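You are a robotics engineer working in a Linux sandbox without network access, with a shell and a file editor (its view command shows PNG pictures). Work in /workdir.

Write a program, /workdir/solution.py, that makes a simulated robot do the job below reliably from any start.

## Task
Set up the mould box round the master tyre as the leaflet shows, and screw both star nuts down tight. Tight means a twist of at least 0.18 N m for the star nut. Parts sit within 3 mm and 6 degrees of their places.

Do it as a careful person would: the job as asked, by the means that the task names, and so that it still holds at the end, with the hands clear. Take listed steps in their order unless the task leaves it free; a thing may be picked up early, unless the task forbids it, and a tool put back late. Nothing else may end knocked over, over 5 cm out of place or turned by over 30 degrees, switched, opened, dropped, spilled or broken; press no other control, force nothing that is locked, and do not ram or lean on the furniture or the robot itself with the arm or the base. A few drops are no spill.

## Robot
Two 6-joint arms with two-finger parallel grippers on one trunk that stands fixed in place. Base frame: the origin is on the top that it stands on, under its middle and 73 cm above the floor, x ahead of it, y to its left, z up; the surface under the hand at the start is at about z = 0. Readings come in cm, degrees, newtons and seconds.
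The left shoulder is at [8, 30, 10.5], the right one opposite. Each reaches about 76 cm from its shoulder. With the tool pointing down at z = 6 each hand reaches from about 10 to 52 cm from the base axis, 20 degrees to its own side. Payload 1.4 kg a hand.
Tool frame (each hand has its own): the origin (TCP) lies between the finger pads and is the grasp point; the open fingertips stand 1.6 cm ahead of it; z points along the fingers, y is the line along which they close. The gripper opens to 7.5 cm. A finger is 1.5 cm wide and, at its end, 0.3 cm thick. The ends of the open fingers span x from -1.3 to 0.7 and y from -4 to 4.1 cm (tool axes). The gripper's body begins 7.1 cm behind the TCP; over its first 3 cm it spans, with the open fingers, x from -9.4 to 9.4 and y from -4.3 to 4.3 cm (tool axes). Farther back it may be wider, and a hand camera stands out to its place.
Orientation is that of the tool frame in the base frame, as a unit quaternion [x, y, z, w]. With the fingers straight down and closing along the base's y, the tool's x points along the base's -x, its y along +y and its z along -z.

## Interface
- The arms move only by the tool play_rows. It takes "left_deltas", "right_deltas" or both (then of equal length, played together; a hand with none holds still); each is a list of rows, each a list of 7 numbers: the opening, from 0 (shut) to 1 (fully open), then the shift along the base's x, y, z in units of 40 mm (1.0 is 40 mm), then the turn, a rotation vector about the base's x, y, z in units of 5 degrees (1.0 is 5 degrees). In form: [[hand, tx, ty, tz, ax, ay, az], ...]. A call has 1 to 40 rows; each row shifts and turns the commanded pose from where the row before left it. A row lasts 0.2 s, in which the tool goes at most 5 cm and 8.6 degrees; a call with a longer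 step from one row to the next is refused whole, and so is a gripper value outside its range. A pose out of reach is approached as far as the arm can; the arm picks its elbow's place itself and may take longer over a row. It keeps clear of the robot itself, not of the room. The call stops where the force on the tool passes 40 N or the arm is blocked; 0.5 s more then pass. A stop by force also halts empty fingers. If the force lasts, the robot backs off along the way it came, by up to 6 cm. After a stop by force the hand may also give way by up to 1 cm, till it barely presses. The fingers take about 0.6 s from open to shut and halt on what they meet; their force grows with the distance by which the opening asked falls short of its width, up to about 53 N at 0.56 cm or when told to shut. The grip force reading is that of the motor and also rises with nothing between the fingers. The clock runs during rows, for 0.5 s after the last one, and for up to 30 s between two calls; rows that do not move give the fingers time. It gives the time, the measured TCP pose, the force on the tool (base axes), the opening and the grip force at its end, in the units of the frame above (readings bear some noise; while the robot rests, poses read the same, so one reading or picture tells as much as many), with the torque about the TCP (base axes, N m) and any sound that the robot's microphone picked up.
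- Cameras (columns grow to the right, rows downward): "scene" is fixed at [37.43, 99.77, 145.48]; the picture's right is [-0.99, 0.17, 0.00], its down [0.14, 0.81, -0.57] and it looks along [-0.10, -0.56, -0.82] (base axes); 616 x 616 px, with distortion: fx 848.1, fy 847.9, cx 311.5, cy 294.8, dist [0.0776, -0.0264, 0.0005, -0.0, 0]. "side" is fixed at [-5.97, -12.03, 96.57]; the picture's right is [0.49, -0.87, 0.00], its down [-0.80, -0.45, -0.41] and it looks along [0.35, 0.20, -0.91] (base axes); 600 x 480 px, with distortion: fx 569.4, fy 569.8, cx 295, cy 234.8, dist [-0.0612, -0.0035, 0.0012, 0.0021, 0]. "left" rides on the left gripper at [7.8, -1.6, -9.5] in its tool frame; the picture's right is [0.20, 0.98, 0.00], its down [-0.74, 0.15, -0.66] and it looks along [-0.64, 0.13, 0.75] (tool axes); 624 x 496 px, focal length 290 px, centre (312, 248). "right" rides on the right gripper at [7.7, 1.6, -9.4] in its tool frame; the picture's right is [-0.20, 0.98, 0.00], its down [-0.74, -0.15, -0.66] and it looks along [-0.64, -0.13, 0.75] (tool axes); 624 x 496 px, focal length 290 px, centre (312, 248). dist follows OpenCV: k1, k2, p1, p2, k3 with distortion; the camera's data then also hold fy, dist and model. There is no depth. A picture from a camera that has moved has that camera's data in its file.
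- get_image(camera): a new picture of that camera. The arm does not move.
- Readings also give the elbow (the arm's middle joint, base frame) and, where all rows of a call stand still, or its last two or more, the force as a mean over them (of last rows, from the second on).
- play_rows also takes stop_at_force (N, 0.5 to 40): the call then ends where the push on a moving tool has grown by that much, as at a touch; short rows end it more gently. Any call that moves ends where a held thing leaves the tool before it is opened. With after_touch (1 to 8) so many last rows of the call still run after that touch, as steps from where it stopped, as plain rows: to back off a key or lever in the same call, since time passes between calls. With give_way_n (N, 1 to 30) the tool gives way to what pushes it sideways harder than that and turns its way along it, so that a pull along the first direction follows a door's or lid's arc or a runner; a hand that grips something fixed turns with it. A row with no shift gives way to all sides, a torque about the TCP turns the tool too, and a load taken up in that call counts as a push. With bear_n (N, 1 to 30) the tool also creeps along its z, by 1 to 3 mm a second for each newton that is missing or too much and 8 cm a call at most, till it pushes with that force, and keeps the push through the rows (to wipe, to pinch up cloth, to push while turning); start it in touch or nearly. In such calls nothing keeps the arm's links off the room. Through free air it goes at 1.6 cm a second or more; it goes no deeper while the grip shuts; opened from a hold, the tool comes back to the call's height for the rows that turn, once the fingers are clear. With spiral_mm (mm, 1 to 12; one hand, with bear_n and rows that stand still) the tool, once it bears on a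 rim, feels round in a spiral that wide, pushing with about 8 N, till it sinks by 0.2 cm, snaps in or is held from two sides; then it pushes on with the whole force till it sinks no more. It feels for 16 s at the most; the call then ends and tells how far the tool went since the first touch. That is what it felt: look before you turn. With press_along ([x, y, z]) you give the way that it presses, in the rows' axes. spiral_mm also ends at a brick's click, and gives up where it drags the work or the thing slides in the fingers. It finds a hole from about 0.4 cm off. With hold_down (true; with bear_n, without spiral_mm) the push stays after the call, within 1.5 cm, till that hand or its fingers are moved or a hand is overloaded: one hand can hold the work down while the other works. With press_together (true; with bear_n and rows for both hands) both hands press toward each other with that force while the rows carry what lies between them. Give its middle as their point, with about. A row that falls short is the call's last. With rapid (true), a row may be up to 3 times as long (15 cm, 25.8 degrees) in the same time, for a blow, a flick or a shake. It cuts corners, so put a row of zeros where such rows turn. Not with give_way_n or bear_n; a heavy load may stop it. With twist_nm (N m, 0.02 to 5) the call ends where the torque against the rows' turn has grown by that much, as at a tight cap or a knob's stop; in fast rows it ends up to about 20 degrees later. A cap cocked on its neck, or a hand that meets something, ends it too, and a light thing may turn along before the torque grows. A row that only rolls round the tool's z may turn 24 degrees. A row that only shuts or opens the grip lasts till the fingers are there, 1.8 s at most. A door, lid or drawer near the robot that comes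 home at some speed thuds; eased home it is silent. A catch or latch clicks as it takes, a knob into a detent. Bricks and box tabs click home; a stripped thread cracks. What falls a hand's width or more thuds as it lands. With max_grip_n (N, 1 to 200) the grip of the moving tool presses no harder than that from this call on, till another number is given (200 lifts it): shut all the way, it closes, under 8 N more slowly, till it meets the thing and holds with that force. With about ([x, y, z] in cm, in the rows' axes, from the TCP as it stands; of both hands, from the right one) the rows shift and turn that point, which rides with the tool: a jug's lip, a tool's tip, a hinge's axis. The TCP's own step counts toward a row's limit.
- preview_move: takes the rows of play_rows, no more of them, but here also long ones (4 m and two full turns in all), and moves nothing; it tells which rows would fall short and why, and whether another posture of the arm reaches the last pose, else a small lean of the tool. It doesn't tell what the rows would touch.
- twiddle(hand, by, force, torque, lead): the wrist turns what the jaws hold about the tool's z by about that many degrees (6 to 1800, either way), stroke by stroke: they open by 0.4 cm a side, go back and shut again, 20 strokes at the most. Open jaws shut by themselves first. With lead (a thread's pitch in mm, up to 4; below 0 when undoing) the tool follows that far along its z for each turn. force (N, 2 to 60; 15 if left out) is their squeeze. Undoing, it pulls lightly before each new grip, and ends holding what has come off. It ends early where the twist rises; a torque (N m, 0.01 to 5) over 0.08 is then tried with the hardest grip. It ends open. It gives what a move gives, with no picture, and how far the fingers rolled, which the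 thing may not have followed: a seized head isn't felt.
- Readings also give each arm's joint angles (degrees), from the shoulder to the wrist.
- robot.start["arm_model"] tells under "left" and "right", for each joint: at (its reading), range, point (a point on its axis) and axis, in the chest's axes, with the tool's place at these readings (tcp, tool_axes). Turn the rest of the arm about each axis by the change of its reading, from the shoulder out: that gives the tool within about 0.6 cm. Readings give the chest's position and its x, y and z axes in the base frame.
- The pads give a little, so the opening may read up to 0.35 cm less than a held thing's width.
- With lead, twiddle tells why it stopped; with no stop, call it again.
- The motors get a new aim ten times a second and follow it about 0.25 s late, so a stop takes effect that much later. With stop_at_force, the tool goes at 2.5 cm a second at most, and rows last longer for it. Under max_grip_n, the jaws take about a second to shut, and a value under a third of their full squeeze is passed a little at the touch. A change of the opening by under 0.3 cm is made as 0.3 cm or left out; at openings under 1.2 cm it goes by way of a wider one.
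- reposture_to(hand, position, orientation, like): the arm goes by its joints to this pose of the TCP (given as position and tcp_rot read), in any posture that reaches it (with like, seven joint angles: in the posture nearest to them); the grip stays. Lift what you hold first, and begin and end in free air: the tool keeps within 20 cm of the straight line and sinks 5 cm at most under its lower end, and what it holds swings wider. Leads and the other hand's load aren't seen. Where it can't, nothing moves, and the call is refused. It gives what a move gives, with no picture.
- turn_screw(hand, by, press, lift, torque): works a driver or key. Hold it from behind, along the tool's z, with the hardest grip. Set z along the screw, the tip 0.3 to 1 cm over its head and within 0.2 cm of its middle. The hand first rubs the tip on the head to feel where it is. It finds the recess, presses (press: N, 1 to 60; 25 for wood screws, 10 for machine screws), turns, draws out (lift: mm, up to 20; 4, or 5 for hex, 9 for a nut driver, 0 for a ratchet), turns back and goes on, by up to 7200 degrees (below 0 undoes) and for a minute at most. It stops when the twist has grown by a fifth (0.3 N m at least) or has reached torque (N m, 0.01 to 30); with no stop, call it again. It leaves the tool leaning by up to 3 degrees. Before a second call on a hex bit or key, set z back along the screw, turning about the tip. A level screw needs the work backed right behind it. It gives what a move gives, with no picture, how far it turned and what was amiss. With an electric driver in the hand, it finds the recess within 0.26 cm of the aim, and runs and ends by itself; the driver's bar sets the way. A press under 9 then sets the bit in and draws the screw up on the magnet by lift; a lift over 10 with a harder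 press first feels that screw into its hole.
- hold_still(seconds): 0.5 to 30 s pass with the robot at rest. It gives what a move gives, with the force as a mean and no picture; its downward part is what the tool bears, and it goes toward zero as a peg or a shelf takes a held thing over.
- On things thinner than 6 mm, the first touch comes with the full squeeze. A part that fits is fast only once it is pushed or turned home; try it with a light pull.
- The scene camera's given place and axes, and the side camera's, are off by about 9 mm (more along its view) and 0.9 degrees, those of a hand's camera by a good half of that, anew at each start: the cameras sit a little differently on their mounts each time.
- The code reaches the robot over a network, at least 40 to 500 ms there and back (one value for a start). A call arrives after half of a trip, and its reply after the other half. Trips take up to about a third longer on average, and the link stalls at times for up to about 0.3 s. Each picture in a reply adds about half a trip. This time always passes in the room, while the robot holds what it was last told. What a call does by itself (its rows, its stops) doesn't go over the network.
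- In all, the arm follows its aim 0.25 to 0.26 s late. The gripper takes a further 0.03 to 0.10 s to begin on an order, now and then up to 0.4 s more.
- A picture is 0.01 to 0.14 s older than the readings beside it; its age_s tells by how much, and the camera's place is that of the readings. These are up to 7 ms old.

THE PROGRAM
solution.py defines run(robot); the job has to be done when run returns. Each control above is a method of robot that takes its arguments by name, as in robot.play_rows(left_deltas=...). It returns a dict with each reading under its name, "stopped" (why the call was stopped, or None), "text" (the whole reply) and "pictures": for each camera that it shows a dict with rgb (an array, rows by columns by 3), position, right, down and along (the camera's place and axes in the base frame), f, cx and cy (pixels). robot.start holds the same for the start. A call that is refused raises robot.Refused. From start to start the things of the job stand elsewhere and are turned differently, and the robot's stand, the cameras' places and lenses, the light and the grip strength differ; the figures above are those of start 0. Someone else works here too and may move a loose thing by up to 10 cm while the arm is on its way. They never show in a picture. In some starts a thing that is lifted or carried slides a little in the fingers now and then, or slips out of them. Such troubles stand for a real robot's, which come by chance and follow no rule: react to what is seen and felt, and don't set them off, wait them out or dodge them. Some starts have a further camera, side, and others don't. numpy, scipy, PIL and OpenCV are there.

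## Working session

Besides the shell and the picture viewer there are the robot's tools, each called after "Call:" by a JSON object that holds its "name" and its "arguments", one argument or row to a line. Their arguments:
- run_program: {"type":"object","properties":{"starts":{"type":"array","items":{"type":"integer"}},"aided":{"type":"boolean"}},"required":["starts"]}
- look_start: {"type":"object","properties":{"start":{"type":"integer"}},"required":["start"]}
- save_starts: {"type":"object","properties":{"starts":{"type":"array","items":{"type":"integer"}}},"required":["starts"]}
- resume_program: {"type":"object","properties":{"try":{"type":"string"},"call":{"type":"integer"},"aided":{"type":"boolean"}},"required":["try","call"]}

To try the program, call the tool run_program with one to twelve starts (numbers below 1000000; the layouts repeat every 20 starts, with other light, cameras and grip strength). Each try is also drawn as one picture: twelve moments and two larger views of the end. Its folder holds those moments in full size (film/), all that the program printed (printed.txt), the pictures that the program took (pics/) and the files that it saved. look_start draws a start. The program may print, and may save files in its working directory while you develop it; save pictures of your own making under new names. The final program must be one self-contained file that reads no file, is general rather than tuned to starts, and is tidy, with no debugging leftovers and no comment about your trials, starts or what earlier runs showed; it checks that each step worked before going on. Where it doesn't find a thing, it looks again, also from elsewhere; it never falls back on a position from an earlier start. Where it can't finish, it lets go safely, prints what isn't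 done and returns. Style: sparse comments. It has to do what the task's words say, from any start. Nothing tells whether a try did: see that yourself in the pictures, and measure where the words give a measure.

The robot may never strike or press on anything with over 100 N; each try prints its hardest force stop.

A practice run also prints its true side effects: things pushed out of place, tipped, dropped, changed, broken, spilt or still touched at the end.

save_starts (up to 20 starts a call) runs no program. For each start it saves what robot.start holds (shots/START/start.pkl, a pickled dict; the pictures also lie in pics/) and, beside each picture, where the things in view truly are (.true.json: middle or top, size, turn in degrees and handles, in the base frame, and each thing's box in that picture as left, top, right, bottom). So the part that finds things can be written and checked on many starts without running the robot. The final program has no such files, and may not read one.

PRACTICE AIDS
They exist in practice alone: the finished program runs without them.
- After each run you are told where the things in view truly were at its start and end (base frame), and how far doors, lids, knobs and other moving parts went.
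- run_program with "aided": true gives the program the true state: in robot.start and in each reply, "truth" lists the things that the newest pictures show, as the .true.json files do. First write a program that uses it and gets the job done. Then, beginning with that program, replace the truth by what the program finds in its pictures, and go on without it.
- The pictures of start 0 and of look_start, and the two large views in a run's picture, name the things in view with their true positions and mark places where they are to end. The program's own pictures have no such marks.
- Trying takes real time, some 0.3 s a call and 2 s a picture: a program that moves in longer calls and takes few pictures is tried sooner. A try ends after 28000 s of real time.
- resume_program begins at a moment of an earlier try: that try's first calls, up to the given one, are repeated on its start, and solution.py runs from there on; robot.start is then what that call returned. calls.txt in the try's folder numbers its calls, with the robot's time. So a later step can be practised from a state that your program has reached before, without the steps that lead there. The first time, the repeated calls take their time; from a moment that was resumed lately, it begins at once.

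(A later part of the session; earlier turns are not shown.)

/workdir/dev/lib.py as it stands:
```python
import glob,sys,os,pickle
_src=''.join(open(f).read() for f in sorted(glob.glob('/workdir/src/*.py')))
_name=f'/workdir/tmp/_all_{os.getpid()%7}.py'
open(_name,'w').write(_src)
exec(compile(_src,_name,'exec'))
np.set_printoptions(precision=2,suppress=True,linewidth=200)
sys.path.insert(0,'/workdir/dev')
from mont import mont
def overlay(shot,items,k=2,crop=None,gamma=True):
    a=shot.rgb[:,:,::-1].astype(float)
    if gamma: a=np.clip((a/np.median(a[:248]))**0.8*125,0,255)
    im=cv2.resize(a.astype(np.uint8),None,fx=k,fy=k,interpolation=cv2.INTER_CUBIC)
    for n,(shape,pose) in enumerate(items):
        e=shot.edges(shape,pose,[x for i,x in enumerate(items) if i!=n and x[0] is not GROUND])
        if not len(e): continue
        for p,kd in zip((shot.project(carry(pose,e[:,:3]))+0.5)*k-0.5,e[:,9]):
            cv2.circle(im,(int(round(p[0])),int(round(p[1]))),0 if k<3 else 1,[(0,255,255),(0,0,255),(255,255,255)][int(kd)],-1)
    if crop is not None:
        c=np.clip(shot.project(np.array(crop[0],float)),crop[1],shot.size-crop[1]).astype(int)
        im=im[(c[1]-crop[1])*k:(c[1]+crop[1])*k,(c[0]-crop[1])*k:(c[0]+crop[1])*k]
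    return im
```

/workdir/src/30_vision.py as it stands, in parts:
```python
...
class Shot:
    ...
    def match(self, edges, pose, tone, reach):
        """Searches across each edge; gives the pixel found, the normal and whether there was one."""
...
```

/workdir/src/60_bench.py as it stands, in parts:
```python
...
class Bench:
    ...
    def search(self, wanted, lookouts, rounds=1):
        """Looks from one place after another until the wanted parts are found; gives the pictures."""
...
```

```bash
cd /workdir; awk '/plan_strokes/{f=1} f' runs/023_start4/log.txt | cut -c1-200 | grep -v measure_nut | sed "s/'star nut', //g; s/'mould ba', //" | awk '!/^step/ || (n++%3==0)' | head -120
```

```text
 516  672s   plan_strokes: left lean0 360..120 
stroke 0.67 340 140.3002519633398 141 None [0.1, 0.14, 0.1]
stroke 0.61 322 121.52481845989251 123 None [-0.26, -0.02, 0.09]
stroke 0.54 303 120 121 None [-0.05, 0.12, 0.1]
stroke 0.48 302 120 122 None [-0.3, -0.11, 0.04]
stroke 0.42 302 120 121 None [-0.09, 0.19, 0.08]
stroke 0.36 301 120 121 None [0.02, 0.17, 0.05]
stroke 0.31 302 120 122 None [-0.37, -0.26, 0.11]
stroke 0.26 302 120 121 None [-0.36, -0.24, 0.03]
stroke 0.2 301 120 121 None [-0.3, 0.07, 0.07]
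 591  833s  screw (0.00 -7.20 8.90) yaw0 tilt0.0()
 591  833s   plan_strokes: right lean10 50..-140 
stroke 0.64 21 -140 -139 None [-0.15, 0.1, 0.06]
stroke 0.56 42 -140 -139 None [0.01, 0.0, 0.04]
stroke 0.5 41 -140 -139 None [0.02, 0.07, 0.08]
stroke 0.44 42 -140 -139 None [0.06, 0.03, 0.06]
stroke 0.4 41 -140 -139 None [-0.25, -0.07, 0.04]
stroke 0.35 42 -140 -139 None [-0.15, -0.04, 0.08]
stroke 0.31 41 -140 -139 None [-0.05, 0.04, 0.07]
stroke 0.26 41 -140 -139 None [-0.18, 0.21, 0.09]
stroke 0.2 42 -140 -139 None [-0.35, 0.16, 0.08]
step [ 0.14 -0.12  0.42  0.19  0.23  0.32] [-0.05, 0.1, -0.03] [2.6, 2.4, 4.5] 2.37 [(-49.0, 8.4), (31.0, 8.4), (-91.0, 4.9)] None
step [ 0.12 -0.14  0.46  0.2   0.07  0.88] [0.26, -0.02, 0.05] [-0.1, -1.5, 1.8] 2.35 [(-60.0, 8.4), (31.0, 8.4), (-91.0, 4.9)] None
step [ 0.08 -0.14  0.47  0.   -0.18  0.81] [-0.19, 0.44, 0.04] [2.9, 3.3, 5.4] 2.35 [(-72.0, 8.4), (31.0, 8.4), (-91.0, 4.9)] None
step [-0.04 -0.05  0.45 -0.16 -0.2   0.77] [-0.05, 0.18, 0.06] [-3.7, -4.0, 0.2] 2.37 [(-83.0, 8.4), (31.0, 8.4), (-91.0, 4.9)] None
step [-0.04 -0.07  0.46 -0.05 -0.03  0.99] [-0.06, 0.13, 0.08] [-1.2, 0.0, 1.8] 2.37 [(-95.0, 8.4), (31.0, 8.4), (-91.0, 4.9)] None
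step [-0.03 -0.1   0.46 -0.1   0.08  1.06] [-0.13, 0.22, 0.08] [0.4, 0.0, 2.9] 2.37 [(-107.0, 8.4), (31.0, 8.4), (-91.0, 4.9)] None
step [-0.07 -0.09  0.47  0.02  0.26  0.98] [-0.1, 0.28, 0.09] [1.0, -0.2, 1.9] 2.37 [(-119.0, 8.4), (31.0, 8.4), (-91.0, 4.9)] None
step [-0.06 -0.16  0.46 -0.04  0.18  0.98] [0.23, 0.11, 0.08] [-4.0, -5.3, 0.4] 2.37 [(-131.0, 8.4), (31.0, 8.4), (-91.0, 4.9)] None
step [-0.06 -0.    0.46  0.24  0.3   1.29] [0.02, 0.14, 0.06] [0.9, 0.3, 3.7] 2.35 [(-142.0, 8.4), (31.0, 8.4), (-91.0, 4.9)] None
step [-0.05 -0.01  0.47  0.4   0.35  1.04] [0.08, 0.06, 0.1] [1.3, 1.2, 3.0] 2.35 [(-154.0, 8.4), (31.0, 8.4), (-91.0, 4.9)] None
step [-0.02  0.04  0.45  0.23  0.53  0.82] [-0.09, 0.03, 0.06] [-0.8, -0.2, 2.6] 2.35 [(-166.0, 8.4), (31.0, 8.4), (-91.0, 4.9)] None
step [-0.09  0.02  0.46  0.37  0.64  1.18] [-0.24, 0.22, 0.05] [1.0, 0.7, 2.6] 2.35 [(-177.0, 8.4), (31.0, 8.4), (-91.0, 4.9)] None
step [-0.05  0.06  0.44  0.39  0.74  1.18] [-0.26, 0.25, 0.07] [2.4, 2.2, 4.0] 2.35 [(171.0, 8.4), (31.0, 8.4), (-91.0, 4.9)] None
step [-0.02  0.09  0.44  0.58  0.67  1.05] [-0.23, 0.25, 0.08] [1.6, 0.8, 2.4] 2.37 [(159.0, 8.4), (31.0, 8.4), (-91.0, 4.9)] None
step [0.   0.11 0.43 0.88 0.64 0.91] [-0.2, 0.38, 0.09] [2.3, 2.4, 4.2] 2.37 [(147.0, 8.4), (31.0, 8.4), (-91.0, 4.9)] None
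step [0.02 0.14 0.41 1.03 0.63 0.85] [-0.45, 0.36, 0.09] [3.0, 2.7, 4.2] 2.37 [(135.0, 8.4), (31.0, 8.4), (-91.0, 4.9)] None
stroke 0.15 41 -140 -139 False [-0.27, 0.2, 0.07]
step [ 0.09 -0.1   0.28  0.36 -0.04  0.6 ] [-0.13, 0.12, 0.08] [1.6, 1.6, 2.7] 2.37 [(128.0, 8.4), (31.0, 8.4), (-91.0, 4.9)] None
step [ 0.04 -0.08  0.28  0.28  0.13  1.26] [-0.25, 0.21, 0.07] [1.6, 2.2, 2.8] 2.37 [(117.0, 8.4), (31.0, 8.4), (-91.0, 4.9)] None
step [ 0.07 -0.07  0.28  0.31  0.02  1.17] [-0.25, 0.21, 0.04] [1.4, 2.6, 2.4] 2.37 [(105.0, 8.4), (31.0, 8.4), (-91.0, 4.9)] None
step [ 0.04 -0.07  0.28  0.17  0.17  1.07] [-0.29, 0.32, 0.02] [2.8, 1.7, 2.5] 2.35 [(93.0, 8.4), (31.0, 8.4), (-91.0, 4.9)] None
step [ 0.06 -0.12  0.29  0.18  0.1   0.87] [0.05, -0.09, 0.05] [1.5, 2.7, 2.5] 2.35 [(81.0, 8.4), (31.0, 8.4), (-91.0, 4.9)] None
step [0.   0.   0.26 0.35 0.36 1.1 ] [0.03, 0.02, 0.07] [-2.8, -3.7, -0.4] 2.35 [(70.0, 8.3), (31.0, 8.4), (-91.0, 4.9)] None
step [0.01 0.   0.28 0.34 0.57 0.9 ] [-0.12, -0.04, 0.06] [-1.1, 0.2, 0.9] 2.35 [(58.0, 8.3), (31.0, 8.4), (-91.0, 4.9)] None
step [ 0.01 -0.1   0.28  0.14  0.54  0.79] [-0.09, 0.3, 0.09] [1.8, 1.3, 2.5] 2.35 [(46.0, 8.3), (31.0, 8.4), (-91.0, 4.9)] None
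step [ 0.02 -0.01  0.27  0.37  0.53  1.  ] [0.02, 0.1, 0.07] [1.8, 1.9, 2.8] 2.35 [(34.0, 8.3), (31.0, 8.4), (-91.0, 4.9)] None
step [-0.01  0.03  0.27  0.39  0.56  1.35] [-0.09, 0.13, 0.08] [1.9, 2.1, 2.3] 2.35 [(23.0, 8.3), (31.0, 8.4), (-91.0, 4.9)] None
step [-0.    0.06  0.25  0.36  0.57  1.06] [-0.15, 0.13, 0.07] [1.0, 0.6, 1.6] 2.35 [(11.0, 8.3), (31.0, 8.4), (-91.0, 4.9)] None
step [-0.01  0.03  0.25  0.38  0.69  1.19] [-0.18, 0.25, 0.01] [0.8, 0.5, 1.1] 2.35 [(-1.0, 8.3), (31.0, 8.4), (-91.0, 4.9)] None
step [0.06 0.09 0.25 0.38 0.83 0.94] [-0.2, 0.28, 0.09] [1.1, 0.0, 2.1] 2.35 [(-13.0, 8.3), (31.0, 8.4), (-91.0, 4.9)] None
step [0.02 0.09 0.26 0.36 0.84 0.89] [-0.32, 0.33, 0.02] [1.7, 0.6, 1.6] 2.35 [(-25.0, 8.3), (31.0, 8.4), (-91.0, 4.9)] None
step [0.04 0.12 0.24 0.45 0.85 1.08] [-0.18, 0.21, 0.08] [-1.8, -2.5, 0.4] 2.35 [(-37.0, 8.3), (31.0, 8.4), (-91.0, 4.9)] None
step [0.07 0.17 0.22 0.57 0.81 0.89] [-0.37, 0.09, 0.06] [0.9, 1.1, 1.2] 2.37 [(-49.0, 8.3), (31.0, 8.4), (-91.0, 4.9)] None
stroke 0.11 41 -140 -139 False [-0.37, 0.09, 0.06]
step [ 0.08 -0.18  0.44  0.39  0.1   0.81] [0.3, -0.13, 0.07] [-0.1, -0.9, 1.0] 2.37 [(-56.0, 8.3), (30.0, 8.4), (-91.0, 4.9)] None
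step [ 0.03 -0.18  0.44  0.19 -0.05  0.78] [0.07, 0.08, 0.03] [0.0, -0.9, 0.7] 2.37 [(-68.0, 8.3), (30.0, 8.4), (-91.0, 4.9)] None
step [-0.15 -0.09  0.46  0.19  0.04  0.71] [-0.28, 0.36, 0.06] [-1.5, -2.8, -0.5] 2.37 [(-79.0, 8.3), (30.0, 8.4), (-91.0, 4.9)] None
step [-0.11 -0.07  0.46  0.14  0.14  0.67] [-0.09, 0.03, 0.07] [1.4, 2.3, 2.0] 2.37 [(-91.0, 8.3), (30.0, 8.4), (-91.0, 4.9)] None
step [-0.11 -0.12  0.47  0.04  0.13  1.07] [-0.05, 0.3, 0.1] [-0.7, -0.9, 1.5] 2.37 [(-102.0, 8.3), (30.0, 8.4), (-91.0, 4.9)] None
step [-0.1  -0.08  0.45 -0.06  0.13  0.58] [-0.02, 0.3, 0.09] [2.4, 0.7, 2.2] 2.37 [(-115.0, 8.3), (30.0, 8.4), (-91.0, 4.9)] None
step [-0.11 -0.1   0.46  0.02  0.31  1.02] [-0.02, 0.44, 0.05] [0.4, -0.5, 0.9] 2.37 [(-126.0, 8.3), (30.0, 8.4), (-91.0, 4.9)] None
step [-0.1  -0.03  0.48  0.09  0.22  0.87] [0.2, 0.2, 0.04] [-1.5, -2.2, 0.1] 2.37 [(-138.0, 8.3), (30.0, 8.4), (-91.0, 4.9)] None
step [-0.14 -0.02  0.46  0.19  0.22  1.14] [0.21, 0.27, 0.06] [0.7, -1.2, 3.1] 2.35 [(-150.0, 8.3), (30.0, 8.4), (-91.0, 4.9)] None
step [-0.13  0.04  0.44  0.15  0.29  1.14] [0.25, 0.08, 0.07] [-1.1, -1.7, 1.4] 2.35 [(-162.0, 8.3), (30.0, 8.4), (-91.0, 4.9)] None
step [-0.12  0.08  0.42  0.26  0.26  1.29] [0.15, 0.05, 0.09] [-0.7, -0.3, 1.3] 2.35 [(-173.0, 8.3), (30.0, 8.4), (-91.0, 4.9)] None
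step [-0.02  0.15  0.44  0.25  0.43  1.37] [0.24, 0.07, 0.2] [1.3, -1.0, 2.2] 2.35 [(175.0, 8.3), (30.0, 8.4), (-91.0, 4.9)] None
step [-0.1   0.13  0.42  0.39  0.48  1.82] [0.32, 0.12, 0.19] [-1.3, -3.2, 0.0] 2.35 [(164.0, 8.3), (30.0, 8.4), (-91.0, 4.9)] None
step [-0.02  0.16  0.43  0.4   0.55  2.33] [0.2, 0.06, 0.26] [-2.5, -3.9, 0.1] 2.35 [(152.0, 8.3), (30.0, 8.4), (-91.0, 4.9)] None
step [-0.02  0.16  0.4   0.5   0.61  2.77] [0.05, 0.19, 0.32] [-1.9, -3.8, 0.1] 2.35 [(141.0, 8.3), (30.0, 8.4), (-91.0, 4.9)] None
stroke 0.09 42 -140 -137 True [-0.01, 0.14, 0.46]
 826 1139s  screw (0.00 7.20 8.90) yaw0 tilt0.0()
 826 1139s   plan_strokes: left lean0 360..120 
Trouble: the nut on the stud was not seen
 837 1155s  screw (0.00 7.20 8.90) yaw0 tilt0.0()
 837 1155s   plan_strokes: left lean0 360..120 
 839 1156s   look: #128 left False v0.90 sh0.65 n355 st0 
 840 1156s   look: #129 left False v0.90 sh0.65 n349 st0 
Trouble: the nut on the stud was not seen
 840 1156s  screw (0.00 7.20 8.90) yaw0 tilt0.0()
 840 1156s   plan_strokes: left lean0 360..120 
 842 1159s   look: #130 left False v0.90 sh0.63 n328 st0 
Trouble: the nut on the stud was not seen
 850 1166s  screw (0.00 7.20 8.90) yaw0 tilt0.0()
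 850 1166s   plan_strokes: left lean0 0..-240 
 853 1167s   look: #134 left False v0.89 sh0.64 n351 st0 
Trouble: the nut on the stud was not seen
 853 1167s  screw (0.00 7.20 8.90) yaw0 tilt0.0()
 853 1167s   plan_strokes: left lean0 0..-240 
 855 1169s   look: #135 left False v0.89 sh0.57 n333 st0 
 856 1169s   look: #136 left False v0.89 sh0.57 n330 st0 
Trouble: the nut on the stud was not seen
 856 1169s  screw (0.00 7.20 8.90) yaw0 tilt0.0()
 856 1169s   plan_strokes: left lean0 360..120 
Trouble: the nut on the stud was not seen
 859 1172s  screw (0.00 7.20 8.90) yaw0 tilt0.0()
 859 1172s   plan_strokes: left lean0 360..120 
Trouble: the nut on the stud was not seen
 862 1174s  screw (0.00 7.20 8.90) yaw0 tilt0.0()
 862 1174s   plan_strokes: left lean0 355..120 
Trouble: the nut on the stud was not seen
 865 1176s  screw (0.00 7.20 8.90) yaw0 tilt0.0()
 865 1176s   plan_strokes: left lean0 360..120 
 867 1177s   look: #143 left False v0.89 sh0.60 n346 st0 
 868 1177s   look: #144 left False v0.89 sh0.58 n329 st0 
Trouble: the nut on the stud was not seen
 868 1177s  screw (0.00 7.20 8.90) yaw0 tilt0.0()
 868 1177s   plan_strokes: left lean0 360..120 
Trouble: the nut on the stud was not seen
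 871 1180s  screw (0.00 7.20 8.90) yaw0 tilt0.0()
 871 1180s   plan_strokes: left lean0 360..120 
Trouble: the nut on the stud was not seen
 874 1182s  screw (0.00 7.20 8.90) yaw0 tilt0.0()
 874 1182s   plan_strokes: left lean0 360..120 
 876 1183s   look: #149 left False v0.89 sh0.58 n337 st0 
 877 1183s   look: #150 left False v0.89 sh0.58 n341 st0 
Trouble: the nut on the stud was not seen
 877 1183s  screw (0.00 7.20 8.90) yaw0 tilt0.0()
 877 1183s   plan_strokes: left lean0 360..120 
Trouble: the nut on the stud was not seen
```

```bash
cd /workdir/dev; cat v.py; python v.py 023_start4 126 127 128; for s in 1 2; do awk '/plan_strokes/{f=1} f' ../runs/023_start$s/log.txt | cut -c1-200 | grep -v measure_nut | sed "s/'star nut', //g; s/'mould ba', //" | grep -v "^step" | head -34; done
```

```text
from lib import *
KIND={k.name:k for k in(TYRES,LONGS,SHORTS,BARS,NUTS)}
def load(run=None):
    run=sorted(glob.glob('/workdir/runs/*'))[-1] if run is None else sorted(glob.glob(f'/workdir/runs/{run}*'))[0]
    return pickle.load(open(run+'/log.pkl','rb'))
def mk(e):
    s=Shot(dict(e['pic'],rgb=cv2.imdecode(e['pic']['rgb'],1)),e['camera'],fingers(e['tool'],e['width'])+[(RAIL,e['tool'])]);s.mat=e['mat'];s.located=True;return s
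def items(e): return [(BOARD,np.eye(4)),(LEAFLET,e['leaflet'])]+[(KIND[k].shape,p) for k,p in e['parts']]
if __name__=='__main__':
    D=load(sys.argv[1] if sys.argv[1]!='-' else None);n=len(sys.argv)-2
    mont([overlay(mk(D['shots'][int(i)]),items(D['shots'][int(i)]),2)[:680] for i in sys.argv[2:]],'/workdir/tmp/m.png',1 if n==1 else 2 if n<5 else 3,1 if n==1 else 0.62 if n<5 else .45)
 398  674s   plan_strokes: left lean10 310..160 
stroke 0.67 260 160 160 None [-0.14, -0.24, 0.06]
stroke 0.6 280 160 161 None [0.0, -0.17, 0.06]
stroke 0.57 283 160 161 None [0.01, 0.3, 0.04]
stroke 0.54 283 160 161 None [0.08, -0.1, 0.08]
stroke 0.5 280 160 161 None [0.16, -0.09, 0.07]
 446  774s   look: #86 left True v0.91 sh0.96 n380 st0 
stroke 0.53 283 160 161 None [-0.01, -0.08, 0.09]
 452  789s   look: #87 left True v0.91 sh0.89 n384 st0 
stroke 0.46 280 160 161 None [-0.07, 0.02, 0.04]
stroke 0.42 284 160 161 None [-0.02, 0.07, 0.08]
stroke 0.37 282 160 161 None [-0.07, -0.02, 0.07]
stroke 0.33 282 160 161 None [-0.03, 0.12, 0.07]
 482  855s   look: #91 left True v0.91 sh0.90 n348 st0 
stroke 0.36 281 160 162 None [0.04, 0.01, 0.09]
 492  874s   look: #92 left True v0.91 sh0.87 n334 st0 
stroke 0.33 281 160 161 None [0.04, 0.22, 0.03]
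 501  892s   look: #93 left True v0.91 sh0.88 n353 st0 
stroke 0.29 284 160 161 None [0.01, -0.22, 0.07]
 514  915s   look: #94 left True v0.91 sh0.83 n347 st0 
stroke 0.26 281 160 161 None [0.0, -0.15, 0.04]
 525  936s   look: #95 left True v0.91 sh0.76 n364 st0 
stroke 0.22 284 160 161 None [-0.06, -0.15, 0.08]
 533  953s   look: #96 left True v0.91 sh0.86 n359 st1 
 536  959s  screw (0.00 -7.20 8.90) yaw0 tilt0.0()
 536  959s   plan_strokes: right lean10 40..-145 
stroke 0.72 -1 -145 -144 None [0.3, -0.23, 0.07]
stroke 0.55 37 -145 -144 None [0.03, -0.04, 0.08]
stroke 0.5 37 -145 -144 None [0.04, 0.0, 0.11]
stroke 0.44 36 -145 -144 None [-0.02, 0.01, 0.07]
stroke 0.4 37 -145 -144 None [-0.05, 0.02, 0.09]
stroke 0.34 36 -145 -144 None [-0.14, 0.14, 0.08]
stroke 0.29 36 -145 -144 None [-0.26, 0.08, 0.04]
stroke 0.24 37 -145 -144 None [-0.15, 0.0, 0.09]
 425  598s   plan_strokes: left lean0 360..135 
stroke 0.68 321 135 135 None [-0.14, 0.0, 0.06]
stroke 0.6 314 135 136 None [-0.14, -0.07, 0.06]
stroke 0.54 318 135 136 None [-0.21, 0.11, 0.08]
stroke 0.5 315 135 136 None [-0.2, -0.07, 0.09]
stroke 0.45 317 135 136 None [-0.35, -0.38, 0.04]
stroke 0.39 315 135 136 None [-0.29, 0.03, 0.1]
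stroke 0.33 318 135 136 None [-0.31, -0.28, 0.07]
stroke 0.28 316 135 136 None [-0.36, -0.3, 0.1]
stroke 0.21 317 135 136 None [-0.34, -0.3, 0.12]
 496  758s  screw (0.00 -7.20 8.90) yaw0 tilt0.0()
 496  758s   plan_strokes: left lean10 345..125 
stroke 0.64 301 125 125 None [-0.32, -0.08, 0.11]
stroke 0.61 305 125 126 None [-0.04, 0.07, 0.08]
stroke 0.52 305 125 126 None [-0.07, 0.16, 0.12]
stroke 0.47 306 125 126 None [0.1, 0.29, 0.07]
stroke 0.43 306 125 126 None [0.12, 0.29, 0.06]
stroke 0.37 306 125 126 None [-0.04, 0.13, 0.08]
stroke 0.34 305 125 126 None [0.01, 0.22, 0.07]
stroke 0.28 306 125 126 None [-0.07, 0.19, 0.07]
stroke 0.24 306 125 126 None [0.11, 0.31, 0.11]
stroke 0.18 306 125 126 None [0.32, 0.37, 0.12]
stroke 0.15 305 125 126 False [0.09, 0.31, 0.04]
stroke 0.11 306 125 140 True [0.27, 0.54, 0.5]
 681 1060s  screw (0.00 7.20 8.90) yaw0 tilt0.0()
 681 1060s   plan_strokes: left lean0 360..135 
stroke 0.24 318 135 136 None [-0.29, 0.05, 0.15]
stroke 0.07 315 135 137 False [-0.11, 0.29, 0.07]
 751 1147s   look: #110 left False v0.90 sh0.59 n423 st0 
stroke -0.03 315 135 137 False [0.55, 0.25, 0.32]
 804 1204s   look: #111 left False v0.90 sh0.36 n371 st0 
   >> 808 stopped in row 1 (left hand): the torque grew by the amount asked
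stroke -0.1 317 135 317 True [-0.1, 0.1, 0.04]
 813 1220s  screw (0.00 -7.20 8.90) yaw0 tilt0.0()
```

View /workdir/tmp/m.png

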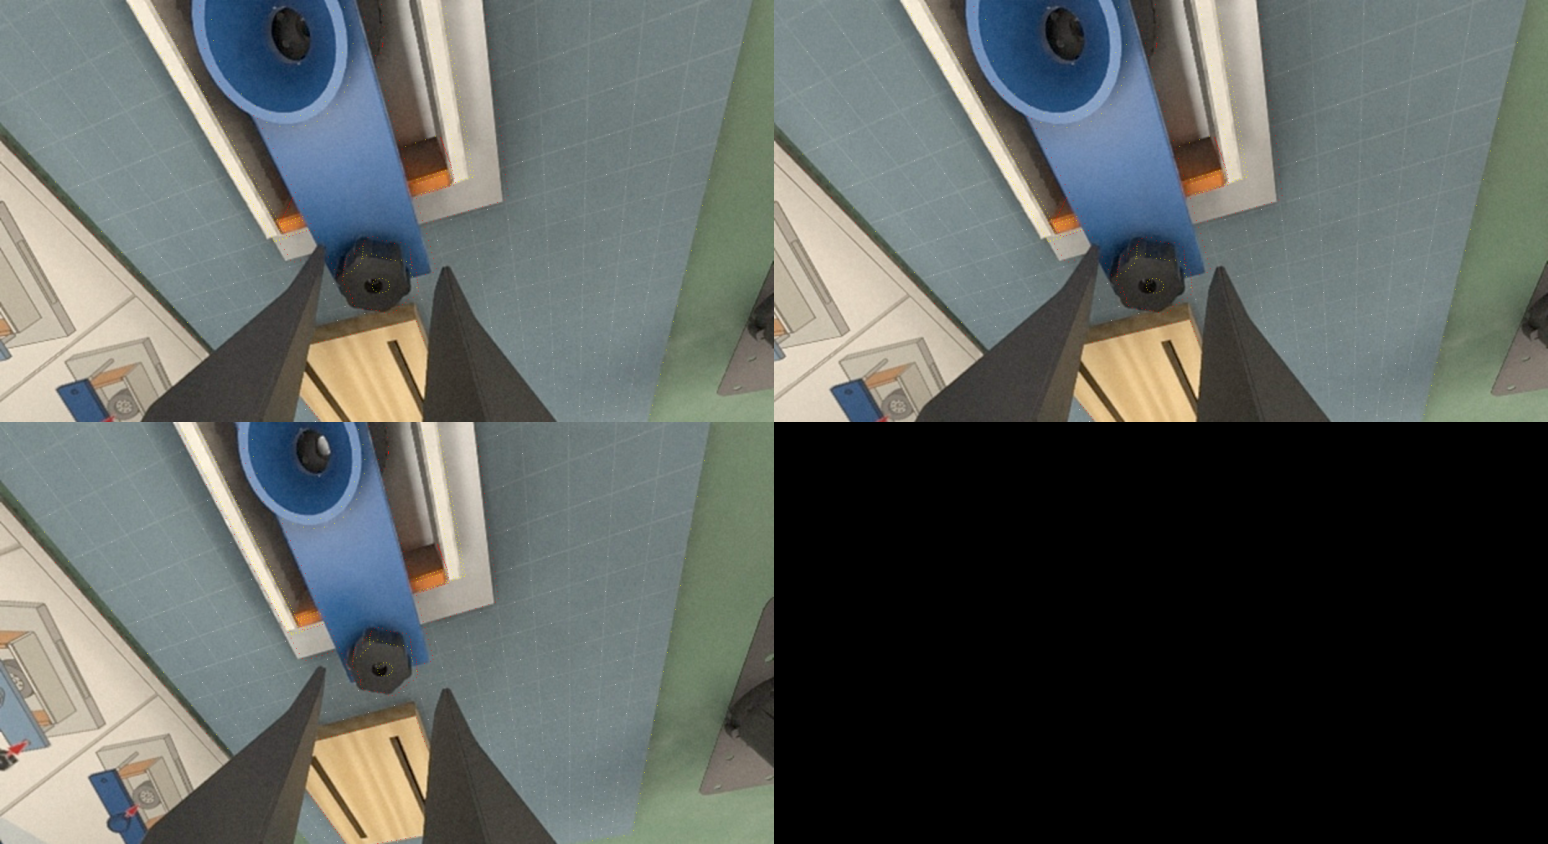

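```bash
cd /workdir; for s in 1 2; do echo START $s; awk '/plan_strokes/{f=1} f' runs/023_start$s/log.txt | cut -c1-200 | sed "s/'star nut', //g; s/'mould ba', //" | python -c "
import sys,re
last=None;n=0
for l in sys.stdin:
    if l.startswith('step'):
        m=re.match(r'step \[(.*?)\] \[(.*?)\] \[(.*?)\] (\S+) (.*)',l)
        d=[float(x) for x in m[1].split()];t=eval(m[2]);f=eval(m[3])
        if t[2]>.14: print('   lag %.1f tz %.2f Fz %.1f'%(d[5],t[2],f[2]),m[5])
    elif l.startswith('stroke') or 'screw' in l or 'Trouble' in l or '>>' in l:
        if not l.startswith('stroke') or float(l.split()[1])<.2: print(l.rstrip())
" | head -110; done
```

```text
START 1
 536  959s  screw (0.00 -7.20 8.90) yaw0 tilt0.0()
stroke 0.18 37 -145 -144 None [0.37, -0.22, 0.0]
stroke 0.14 37 -145 -144 False [-0.28, 0.39, 0.12]
stroke 0.09 39 -145 -144 False [-0.41, 0.24, 0.11]
   lag 1.4 tz 0.16 Fz 3.3 [(98.0, 8.3), (69.0, 8.4), (-91.0, 4.9)] None
   lag 1.8 tz 0.22 Fz -0.4 [(95.0, 8.3), (69.0, 8.4), (-91.0, 4.9)] None
   lag 1.8 tz 0.19 Fz 0.4 [(91.0, 8.3), (69.0, 8.4), (-91.0, 4.9)] None
   lag 2.1 tz 0.24 Fz 1.6 [(87.0, 8.3), (69.0, 8.4), (-91.0, 4.9)] None
   lag 2.4 tz 0.22 Fz 0.3 [(84.0, 8.3), (69.0, 8.4), (-91.0, 4.9)] None
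   lag 2.1 tz 0.34 Fz 1.7 [(80.0, 8.3), (69.0, 8.4), (-91.0, 4.9)] None
   lag 2.3 tz 0.39 Fz 0.9 [(76.0, 8.3), (69.0, 8.4), (-91.0, 4.9)] None
   lag 2.6 tz 0.35 Fz 0.6 [(72.0, 8.3), (69.0, 8.4), (-91.0, 4.9)] None
   lag 2.9 tz 0.43 Fz 3.1 [(69.0, 8.3), (69.0, 8.4), (-91.0, 4.9)] None
stroke 0.04 37 -145 -142 False [-0.25, 0.24, 0.43]
   lag 2.1 tz 0.26 Fz 2.5 [(67.0, 8.3), (69.0, 8.4), (-91.0, 4.9)] None
   lag 3.0 tz 0.49 Fz 0.4 [(65.0, 8.3), (69.0, 8.4), (-91.0, 4.9)] None
   lag 2.9 tz 0.39 Fz 3.6 [(61.0, 8.3), (69.0, 8.4), (-91.0, 4.9)] None
   lag 3.4 tz 0.46 Fz -0.4 [(58.0, 8.3), (69.0, 8.4), (-91.0, 4.9)] None
   lag 3.5 tz 0.52 Fz 2.9 [(55.0, 8.3), (69.0, 8.4), (-91.0, 4.9)] None
stroke -0.0 40 -145 23 True [0.02, 0.27, 0.52]
 788 1382s  screw (0.00 7.20 8.90) yaw0 tilt0.0()
   lag 1.3 tz 0.16 Fz 3.4 [(54.0, 8.3), (-52.0, 8.4), (-91.0, 4.9)] None
   lag 1.2 tz 0.16 Fz -0.1 [(54.0, 8.3), (-93.0, 8.4), (-91.0, 4.9)] None
   lag 1.6 tz 0.18 Fz 2.8 [(54.0, 8.3), (-109.0, 8.4), (-91.0, 4.9)] None
   lag 1.6 tz 0.17 Fz -0.1 [(54.0, 8.3), (-113.0, 8.4), (-91.0, 4.9)] None
   lag 1.5 tz 0.15 Fz -0.8 [(54.0, 8.3), (-137.0, 8.3), (-91.0, 4.9)] None
   lag 1.6 tz 0.18 Fz 0.4 [(54.0, 8.3), (-156.0, 8.3), (-91.0, 4.9)] None
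   lag 1.6 tz 0.17 Fz 0.2 [(54.0, 8.3), (-168.0, 8.3), (-91.0, 4.9)] None
stroke 0.11 282 160 162 False [0.09, -0.01, 0.17]
   lag 1.9 tz 0.16 Fz 0.8 [(54.0, 8.3), (-177.0, 8.3), (-91.0, 4.9)] None
   lag 2.1 tz 0.17 Fz -0.5 [(54.0, 8.3), (176.0, 8.3), (-91.0, 4.9)] None
   lag 2.0 tz 0.15 Fz -0.9 [(54.0, 8.3), (168.0, 8.3), (-91.0, 4.9)] None
   lag 2.0 tz 0.18 Fz -0.1 [(54.0, 8.3), (160.0, 8.3), (-91.0, 4.9)] None
   lag 2.0 tz 0.16 Fz 3.4 [(54.0, 8.3), (152.0, 8.3), (-91.0, 4.9)] None
   lag 2.1 tz 0.15 Fz -0.2 [(54.0, 8.3), (148.0, 8.3), (-91.0, 4.9)] None
   lag 1.9 tz 0.16 Fz 0.4 [(54.0, 8.3), (144.0, 8.3), (-91.0, 4.9)] None
   lag 1.9 tz 0.15 Fz 0.9 [(54.0, 8.3), (140.0, 8.3), (-91.0, 4.9)] None
   lag 2.1 tz 0.21 Fz 1.1 [(54.0, 8.3), (136.0, 8.3), (-91.0, 4.9)] None
   lag 2.0 tz 0.19 Fz 2.1 [(54.0, 8.3), (132.0, 8.3), (-91.0, 4.9)] None
   lag 2.0 tz 0.17 Fz -0.3 [(54.0, 8.3), (128.0, 8.3), (-91.0, 4.9)] None
   lag 2.1 tz 0.15 Fz 1.0 [(54.0, 8.3), (120.0, 8.3), (-91.0, 4.9)] None
   lag 2.1 tz 0.25 Fz 0.3 [(54.0, 8.3), (116.0, 8.3), (-91.0, 4.9)] None
   lag 2.0 tz 0.20 Fz 0.2 [(54.0, 8.3), (108.0, 8.3), (-91.0, 4.9)] None
   lag 2.2 tz 0.20 Fz -0.1 [(54.0, 8.3), (105.0, 8.3), (-91.0, 4.9)] None
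   lag 2.1 tz 0.18 Fz 0.7 [(54.0, 8.3), (101.0, 8.3), (-91.0, 4.9)] None
   lag 2.1 tz 0.15 Fz 1.1 [(54.0, 8.3), (97.0, 8.3), (-91.0, 4.9)] None
   lag 2.3 tz 0.17 Fz 0.1 [(54.0, 8.3), (93.0, 8.3), (-91.0, 4.9)] None
   lag 2.2 tz 0.26 Fz 2.2 [(54.0, 8.3), (89.0, 8.3), (-91.0, 4.9)] None
   lag 2.1 tz 0.26 Fz 2.7 [(54.0, 8.3), (81.0, 8.3), (-91.0, 4.9)] None
   lag 2.2 tz 0.19 Fz 3.0 [(54.0, 8.3), (77.0, 8.3), (-91.0, 4.9)] None
   lag 2.2 tz 0.26 Fz 2.1 [(54.0, 8.3), (73.0, 8.3), (-91.0, 4.9)] None
stroke 0.05 283 160 162 False [0.27, 0.29, 0.26]
   lag 1.9 tz 0.15 Fz -0.4 [(54.0, 8.3), (72.0, 8.3), (-91.0, 4.9)] None
   lag 2.1 tz 0.23 Fz -0.1 [(54.0, 8.3), (68.0, 8.3), (-91.0, 4.9)] None
   lag 2.2 tz 0.26 Fz -0.1 [(54.0, 8.3), (65.0, 8.3), (-91.0, 4.9)] None
   lag 2.1 tz 0.20 Fz 1.9 [(54.0, 8.3), (61.0, 8.3), (-91.0, 4.9)] None
   lag 2.4 tz 0.18 Fz 4.8 [(54.0, 8.3), (59.0, 8.3), (-91.0, 4.9)] None
   lag 2.2 tz 0.19 Fz 4.0 [(54.0, 8.3), (55.0, 8.3), (-91.0, 4.9)] None
   lag 2.2 tz 0.22 Fz 2.3 [(54.0, 8.3), (51.0, 8.3), (-91.0, 4.9)] None
   lag 4.0 tz 0.43 Fz 5.0 [(54.0, 8.3), (49.0, 8.3), (-91.0, 4.9)] None
   lag 2.0 tz 0.20 Fz 1.3 [(48.0, 8.3), (43.0, 8.3), (-97.0, 4.9)] None
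   lag 2.6 tz 0.32 Fz 0.0 [(45.0, 8.4), (40.0, 8.3), (-100.0, 4.9)] None
   lag 2.3 tz 0.23 Fz 0.5 [(41.0, 8.4), (35.0, 8.3), (-105.0, 4.9)] None
   lag 3.5 tz 0.48 Fz 3.2 [(38.0, 8.3), (33.0, 8.3), (-107.0, 4.9)] None
   lag 2.7 tz 0.26 Fz 2.0 [(33.0, 8.3), (28.0, 8.3), (-112.0, 4.9)] None
   lag 3.0 tz 0.48 Fz 2.2 [(30.0, 8.3), (25.0, 8.3), (-115.0, 4.9)] None
   lag 3.5 tz 0.47 Fz 3.0 [(26.0, 8.3), (21.0, 8.3), (-119.0, 4.9)] None
stroke -0.0 287 160 231 True [0.41, -0.07, 0.47]
 907 1550s  screw (0.00 -7.20 8.90) yaw0 tilt0.0()
Trouble: the nut on the stud was not seen
 911 1560s  screw (0.00 -7.20 8.90) yaw0 tilt0.0()
Trouble: the nut on the stud was not seen
 914 1564s  screw (0.00 -7.20 8.90) yaw0 tilt0.0()
Trouble: the nut on the stud was not seen
 917 1568s  screw (0.00 -7.20 8.90) yaw0 tilt0.0()
Trouble: the nut on the stud was not seen
 921 1576s  screw (0.00 -7.20 8.90) yaw0 tilt0.0()
Trouble: the nut on the stud was not seen
 932 1591s  screw (0.00 -7.20 8.90) yaw0 tilt0.0()
Trouble: the nut on the stud was not seen
 935 1592s  screw (0.00 -7.20 8.90) yaw0 tilt0.0()
Trouble: the nut on the stud was not seen
 938 1596s  screw (0.00 -7.20 8.90) yaw0 tilt0.0()
Trouble: the nut on the stud was not seen
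 941 1599s  screw (0.00 -7.20 8.90) yaw0 tilt0.0()
Trouble: the nut on the stud was not seen
 944 1603s  screw (0.00 -7.20 8.90) yaw0 tilt0.0()
Trouble: the nut on the stud was not seen
 947 1607s  screw (0.00 -7.20 8.90) yaw0 tilt0.0()
Trouble: the nut on the stud was not seen
 957 1622s  screw (0.00 -7.20 8.90) yaw0 tilt0.0()
Trouble: the nut on the stud was not seen
 960 1624s  screw (0.00 -7.20 8.90) yaw0 tilt0.0()
Trouble: the nut on the stud was not seen
 963 1628s  screw (0.00 -7.20 8.90) yaw0 tilt0.0()
Trouble: the nut on the stud was not seen
 966 1631s  screw (0.00 -7.20 8.90) yaw0 tilt0.0()
Trouble: the nut on the stud was not seen
 969 1635s  screw (0.00 -7.20 8.90) yaw0 tilt0.0()
Trouble: the nut on the stud was not seen
 972 1639s  screw (0.00 -7.20 8.90) yaw0 tilt0.0()
Trouble: the nut on the stud was not seen
 975 1642s  screw (0.00 -7.20 8.90) yaw0 tilt0.0()
Trouble: the nut on the stud was not seen
 978 1646s  screw (0.00 -7.20 8.90) yaw0 tilt0.0()
Trouble: the nut on the stud was not seen
 981 1650s  screw (0.00 -7.20 8.90) yaw0 tilt0.0()
Trouble: the nut on the stud was not seen
START 2
 496  758s  screw (0.00 -7.20 8.90) yaw0 tilt0.0()
stroke 0.18 306 125 126 None [0.32, 0.37, 0.12]
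   lag 1.1 tz 0.15 Fz 5.6 [(104.0, 8.3), (-74.0, 8.4), (-90.0, 4.9)] None
stroke 0.15 305 125 126 False [0.09, 0.31, 0.04]
   lag 1.6 tz 0.16 Fz 0.7 [(-133.0, 8.3), (-74.0, 8.4), (-90.0, 4.9)] None
   lag 1.5 tz 0.18 Fz 2.4 [(-137.0, 8.3), (-74.0, 8.4), (-90.0, 4.9)] None
   lag 2.0 tz 0.22 Fz 4.0 [(-148.0, 8.3), (-74.0, 8.4), (-90.0, 4.9)] None
   lag 1.9 tz 0.16 Fz 2.5 [(-152.0, 8.3), (-74.0, 8.4), (-90.0, 4.9)] None
   lag 2.1 tz 0.18 Fz 2.1 [(-155.0, 8.3), (-74.0, 8.4), (-90.0, 4.9)] None
   lag 2.5 tz 0.22 Fz 1.9 [(-159.0, 8.3), (-74.0, 8.4), (-90.0, 4.9)] None
   lag 2.2 tz 0.20 Fz 2.5 [(-163.0, 8.3), (-74.0, 8.4), (-90.0, 4.9)] None
   lag 2.6 tz 0.26 Fz 2.1 [(-167.0, 8.3), (-74.0, 8.4), (-90.0, 4.9)] None
   lag 2.6 tz 0.29 Fz 1.5 [(-170.0, 8.3), (-74.0, 8.4), (-90.0, 4.9)] None
   lag 3.0 tz 0.31 Fz 4.5 [(-174.0, 8.3), (-74.0, 8.4), (-90.0, 4.9)] None
   lag 3.0 tz 0.33 Fz 4.6 [(-178.0, 8.3), (-74.0, 8.4), (-90.0, 4.9)] None
   lag 3.0 tz 0.35 Fz 3.8 [(178.0, 8.3), (-74.0, 8.4), (-90.0, 4.9)] None
   lag 3.5 tz 0.46 Fz 2.0 [(175.0, 8.3), (-74.0, 8.4), (-90.0, 4.9)] None
   lag 3.3 tz 0.50 Fz 4.8 [(171.0, 8.3), (-74.0, 8.4), (-90.0, 4.9)] None
stroke 0.11 306 125 140 True [0.27, 0.54, 0.5]
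 681 1060s  screw (0.00 7.20 8.90) yaw0 tilt0.0()
   lag 1.9 tz 0.15 Fz 4.8 [(170.0, 8.3), (99.0, 8.4), (-91.0, 4.9)] None
   lag 2.0 tz 0.17 Fz 1.8 [(170.0, 8.3), (87.0, 8.4), (-90.0, 4.9)] None
   lag 2.0 tz 0.16 Fz 4.9 [(170.0, 8.3), (83.0, 8.4), (-90.0, 4.9)] None
   lag 1.8 tz 0.15 Fz 0.6 [(170.0, 8.3), (79.0, 8.4), (-90.0, 4.9)] None
   lag 1.7 tz 0.17 Fz -0.5 [(170.0, 8.3), (59.0, 8.4), (-90.0, 4.9)] None
   lag 1.4 tz 0.15 Fz 2.1 [(170.0, 8.3), (47.0, 8.4), (-90.0, 4.9)] None
   lag 1.8 tz 0.17 Fz 4.5 [(170.0, 8.3), (23.0, 8.4), (-91.0, 4.9)] None
   lag 1.5 tz 0.18 Fz -0.1 [(170.0, 8.3), (19.0, 8.4), (-91.0, 4.9)] None
   lag 1.6 tz 0.18 Fz 5.5 [(170.0, 8.3), (3.0, 8.4), (-91.0, 4.9)] None
   lag 1.4 tz 0.20 Fz 4.1 [(170.0, 8.3), (-9.0, 8.4), (-91.0, 4.9)] None
   lag 1.7 tz 0.19 Fz 3.5 [(170.0, 8.3), (-29.0, 8.4), (-91.0, 4.9)] None
   lag 1.8 tz 0.16 Fz 2.7 [(170.0, 8.3), (-41.0, 8.4), (-91.0, 4.9)] None
   lag 1.5 tz 0.16 Fz 2.3 [(170.0, 8.3), (-45.0, 8.4), (-91.0, 4.9)] None
   lag 1.3 tz 0.21 Fz 4.8 [(170.0, 8.3), (-53.0, 8.4), (-91.0, 4.9)] None
   lag 1.6 tz 0.18 Fz 4.6 [(170.0, 8.3), (-57.0, 8.4), (-91.0, 4.9)] None
   lag 1.6 tz 0.18 Fz 4.2 [(170.0, 8.3), (-61.0, 8.4), (-91.0, 4.9)] None
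   lag 1.9 tz 0.21 Fz 4.2 [(170.0, 8.3), (-65.0, 8.4), (-91.0, 4.9)] None
stroke 0.07 315 135 137 False [-0.11, 0.29, 0.07]
   lag 2.2 tz 0.18 Fz 4.1 [(170.0, 8.3), (-79.0, 8.3), (-91.0, 4.9)] None
   lag 2.3 tz 0.15 Fz 0.7 [(170.0, 8.3), (-87.0, 8.3), (-91.0, 4.9)] None
   lag 2.1 tz 0.16 Fz 0.2 [(170.0, 8.3), (-95.0, 8.3), (-91.0, 4.9)] None
   lag 2.0 tz 0.16 Fz -0.2 [(170.0, 8.3), (-112.0, 8.3), (-91.0, 4.9)] None
   lag 2.3 tz 0.15 Fz 1.0 [(170.0, 8.3), (-115.0, 8.3), (-91.0, 4.9)] None
   lag 2.3 tz 0.15 Fz 1.8 [(170.0, 8.3), (-124.0, 8.3), (-91.0, 4.9)] None
   lag 2.3 tz 0.18 Fz 4.2 [(170.0, 8.3), (-136.0, 8.3), (-91.0, 4.9)] None
   lag 2.5 tz 0.20 Fz 1.9 [(170.0, 8.3), (-139.0, 8.3), (-91.0, 4.9)] None
   lag 2.4 tz 0.18 Fz 4.3 [(170.0, 8.3), (-144.0, 8.3), (-91.0, 4.9)] None
   lag 2.1 tz 0.15 Fz 1.1 [(170.0, 8.3), (-148.0, 8.3), (-91.0, 4.9)] None
   lag 2.6 tz 0.27 Fz 4.5 [(170.0, 8.3), (-156.0, 8.3), (-91.0, 4.9)] None
   lag 2.7 tz 0.17 Fz 1.7 [(170.0, 8.3), (-172.0, 8.3), (-91.0, 4.9)] None
   lag 2.5 tz 0.16 Fz 2.4 [(170.0, 8.3), (-176.0, 8.3), (-91.0, 4.9)] None
   lag 2.3 tz 0.19 Fz 2.8 [(170.0, 8.3), (-180.0, 8.3), (-91.0, 4.9)] None
   lag 2.7 tz 0.16 Fz 1.7 [(170.0, 8.3), (177.0, 8.3), (-91.0, 4.9)] None
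   lag 2.5 tz 0.18 Fz 3.4 [(170.0, 8.3), (172.0, 8.3), (-91.0, 4.9)] None
   lag 2.4 tz 0.20 Fz 3.2 [(170.0, 8.3), (168.0, 8.3), (-91.0, 4.9)] None
   lag 2.6 tz 0.19 Fz 3.1 [(170.0, 8.3), (164.0, 8.3), (-91.0, 4.9)] None
   lag 2.2 tz 0.19 Fz 3.8 [(170.0, 8.3), (160.0, 8.3), (-91.0, 4.9)] None
   lag 2.4 tz 0.16 Fz 1.6 [(170.0, 8.3), (156.0, 8.3), (-91.0, 4.9)] None
   lag 2.4 tz 0.17 Fz 3.5 [(170.0, 8.3), (152.0, 8.3), (-91.0, 4.9)] None
   lag 2.5 tz 0.16 Fz -0.5 [(170.0, 8.3), (148.0, 8.3), (-91.0, 4.9)] None
   lag 2.4 tz 0.22 Fz 3.4 [(170.0, 8.3), (144.0, 8.3), (-91.0, 4.9)] None
   lag 2.4 tz 0.22 Fz 4.2 [(170.0, 8.3), (140.0, 8.3), (-91.0, 4.9)] None
   lag 2.4 tz 0.19 Fz 3.9 [(170.0, 8.3), (136.0, 8.3), (-91.0, 4.9)] None
   lag 2.2 tz 0.24 Fz 2.7 [(170.0, 8.3), (132.0, 8.3), (-91.0, 4.9)] None
   lag 2.1 tz 0.21 Fz 2.9 [(170.0, 8.3), (128.0, 8.3), (-91.0, 4.9)] None
   lag 2.6 tz 0.15 Fz 2.7 [(170.0, 8.3), (124.0, 8.3), (-91.0, 4.9)] None
   lag 2.4 tz 0.19 Fz 1.4 [(170.0, 8.3), (120.0, 8.3), (-91.0, 4.9)] None
   lag 2.4 tz 0.27 Fz 2.6 [(170.0, 8.3), (116.0, 8.3), (-91.0, 4.9)] None
   lag 2.4 tz 0.27 Fz 1.5 [(170.0, 8.3), (112.0, 8.3), (-91.0, 4.9)] None
   lag 2.1 tz 0.32 Fz 2.7 [(168.0, 8.3), (108.0, 8.3), (-92.0, 4.9)] None
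stroke -0.03 315 135 137 False [0.55, 0.25, 0.32]
   >> 808 stopped in row 1 (left hand): the torque grew by the amount asked
stroke -0.1 317 135 317 True [-0.1, 0.1, 0.04]
 813 1220s  screw (0.00 -7.20 8.90) yaw0 tilt0.0()
Trouble: the nut on the stud was not seen
 816 1223s  screw (0.00 -7.20 8.90) yaw0 tilt0.0()
Trouble: the nut on the stud was not seen
 819 1226s  screw (0.00 -7.20 8.90) yaw0 tilt0.0()
Trouble: the nut on the stud was not seen
 822 1228s  screw (0.00 -7.20 8.90) yaw0 tilt0.0()
Trouble: the nut on the stud was not seen
 831 1240s  screw (0.00 -7.20 8.90) yaw0 tilt0.0()
Trouble: the nut on the stud was not seen
 834 1241s  screw (0.00 -7.20 8.90) yaw0 tilt0.0()
Trouble: the nut on the stud was not seen
 837 1244s  screw (0.00 -7.20 8.90) yaw0 tilt0.0()
Trouble: the nut on the stud was not seen
 840 1246s  screw (0.00 -7.20 8.90) yaw0 tilt0.0()
Trouble: the nut on the stud was not seen
 843 1249s  screw (0.00 -7.20 8.90) yaw0 tilt0.0()
Trouble: the nut on the stud was not seen
 846 1252s  screw (0.00 -7.20 8.90) yaw0 tilt0.0()
Trouble: the nut on the stud was not seen
 857 1265s  screw (0.00 -7.20 8.90) yaw0 tilt0.0()
Trouble: the nut on the stud was not seen
 860 1266s  screw (0.00 -7.20 8.90) yaw0 tilt0.0()
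Trouble: the nut on the stud was not seen
 871 1279s  screw (0.00 -7.20 8.90) yaw0 tilt0.0()
Trouble: the nut on the stud was not seen
 881 1289s  screw (0.00 -7.20 8.90) yaw0 tilt0.0()
Trouble: the nut on the stud was not seen
 892 1300s  screw (0.00 -7.20 8.90) yaw0 tilt0.0()
Trouble: the nut on the stud was not seen
 902 1311s  screw (0.00 -7.20 8.90) yaw0 tilt0.0()
Trouble: the nut on the stud was not seen
 905 1312s  screw (0.00 -7.20 8.90) yaw0 tilt0.0()
Trouble: the nut on the stud was not seen
 908 1315s  screw (0.00 -7.20 8.90) yaw0 tilt0.0()
Trouble: the nut on the stud was not seen
 911 1318s  screw (0.00 -7.20 8.90) yaw0 tilt0.0()
```

```bash
cd /workdir; cat > dev/turns.py <<'E'
import sys,re,glob
for run in sys.argv[1:]:
  for f in sorted(glob.glob(f'/workdir/runs/{run}*/log.txt')):
    print(f);tot={};cur=None;steps=[]
    for l in open(f):
        m=re.search(r'screw \((\S+) (\S+)',l)
        if m: cur='A' if float(m[2])>0 else 'B'
        if l.startswith('step'): steps.append(eval(re.match(r'step \[(.*?)\] (\[.*?\])',l)[2])[2])
        if l.startswith('stroke'):
            w=l.split();a=tot.get(cur,0);tot[cur]=a+float(w[2])-float(w[4])
            print(cur,'h',w[1],'h+turns %.2f'%(float(w[1])+a/3600),'%d..%d'%(a,tot[cur]),' '.join('%d'%(100*sum(steps[i:i+3])/len(steps[i:i+3])) for i in range(0,len(steps),3)));steps=[]
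E
python dev/turns.py 023 | awk '!/^[AB]/ || $3<0.3'
```

```text
/workdir/runs/023_start1/log.txt
A h 0.29 h+turns 0.69 1427..1550 
A h 0.26 h+turns 0.69 1550..1670 
A h 0.22 h+turns 0.68 1670..1793 
B h 0.29 h+turns 0.58 1046..1226 
B h 0.24 h+turns 0.58 1226..1407 
B h 0.18 h+turns 0.57 1407..1588 
B h 0.14 h+turns 0.58 1588..1769 5 7 7 8 6 7 7 7 6 5 7 8 8 8 6 11
B h 0.09 h+turns 0.58 1769..1952 3 4 6 7 5 5 5 6 6 6 10 10 10 7 8 10
B h 0.04 h+turns 0.58 1952..2131 3 7 8 8 10 7 4 8 8 7 10 10 14 21 31 39
B h -0.0 h+turns 0.59 2131..2148 24 45
A h 0.29 h+turns 0.79 1793..1913 
A h 0.11 h+turns 0.64 1913..2033 10 10 11 8 13 14 9 10 11 12 15
A h 0.05 h+turns 0.61 2033..2154 3 15 14 16 15 19 17 16 16 21 22
A h -0.0 h+turns 0.60 2154..2210 9 21 28 25 40 47
/workdir/runs/023_start2/log.txt
A h 0.28 h+turns 0.63 1267..1447 
A h 0.21 h+turns 0.61 1447..1628 
B h 0.28 h+turns 0.63 1253..1433 
B h 0.24 h+turns 0.64 1433..1613 
B h 0.18 h+turns 0.63 1613..1793 
B h 0.15 h+turns 0.65 1793..1972 4 9 6 9 9 9 8 10 8 9 8 9 7 9 11 4
B h 0.11 h+turns 0.66 1972..2138 6 7 7 7 9 8 11 11 6 15 16 18 25 33 48
A h 0.24 h+turns 0.69 1628..1810 
A h 0.07 h+turns 0.57 1810..1988 4 14 13 11 12 13 9 14 14 15 10 15 14 17 16 7
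A h -0.03 h+turns 0.52 1988..2166 10 13 12 14 14 17 15 16 15 17 19 16 21 20 24 32
A h -0.1 h+turns 0.50 2166..2166 1
/workdir/runs/023_start4/log.txt
A h 0.26 h+turns 0.62 1301..1482 
A h 0.2 h+turns 0.61 1482..1662 
B h 0.26 h+turns 0.61 1243..1423 
B h 0.2 h+turns 0.60 1423..1604 
B h 0.15 h+turns 0.60 1604..1784 2 6 5 7 7 6 7 6 6 8 6 6 6 8 9 8
B h 0.11 h+turns 0.61 1784..1964 4 7 6 4 6 7 8 8 8 7 6 6 9 5 8 9
B h 0.09 h+turns 0.64 1964..2143 3 5 8 7 8 4 5 6 8 7 7 13 16 23 32 46
```

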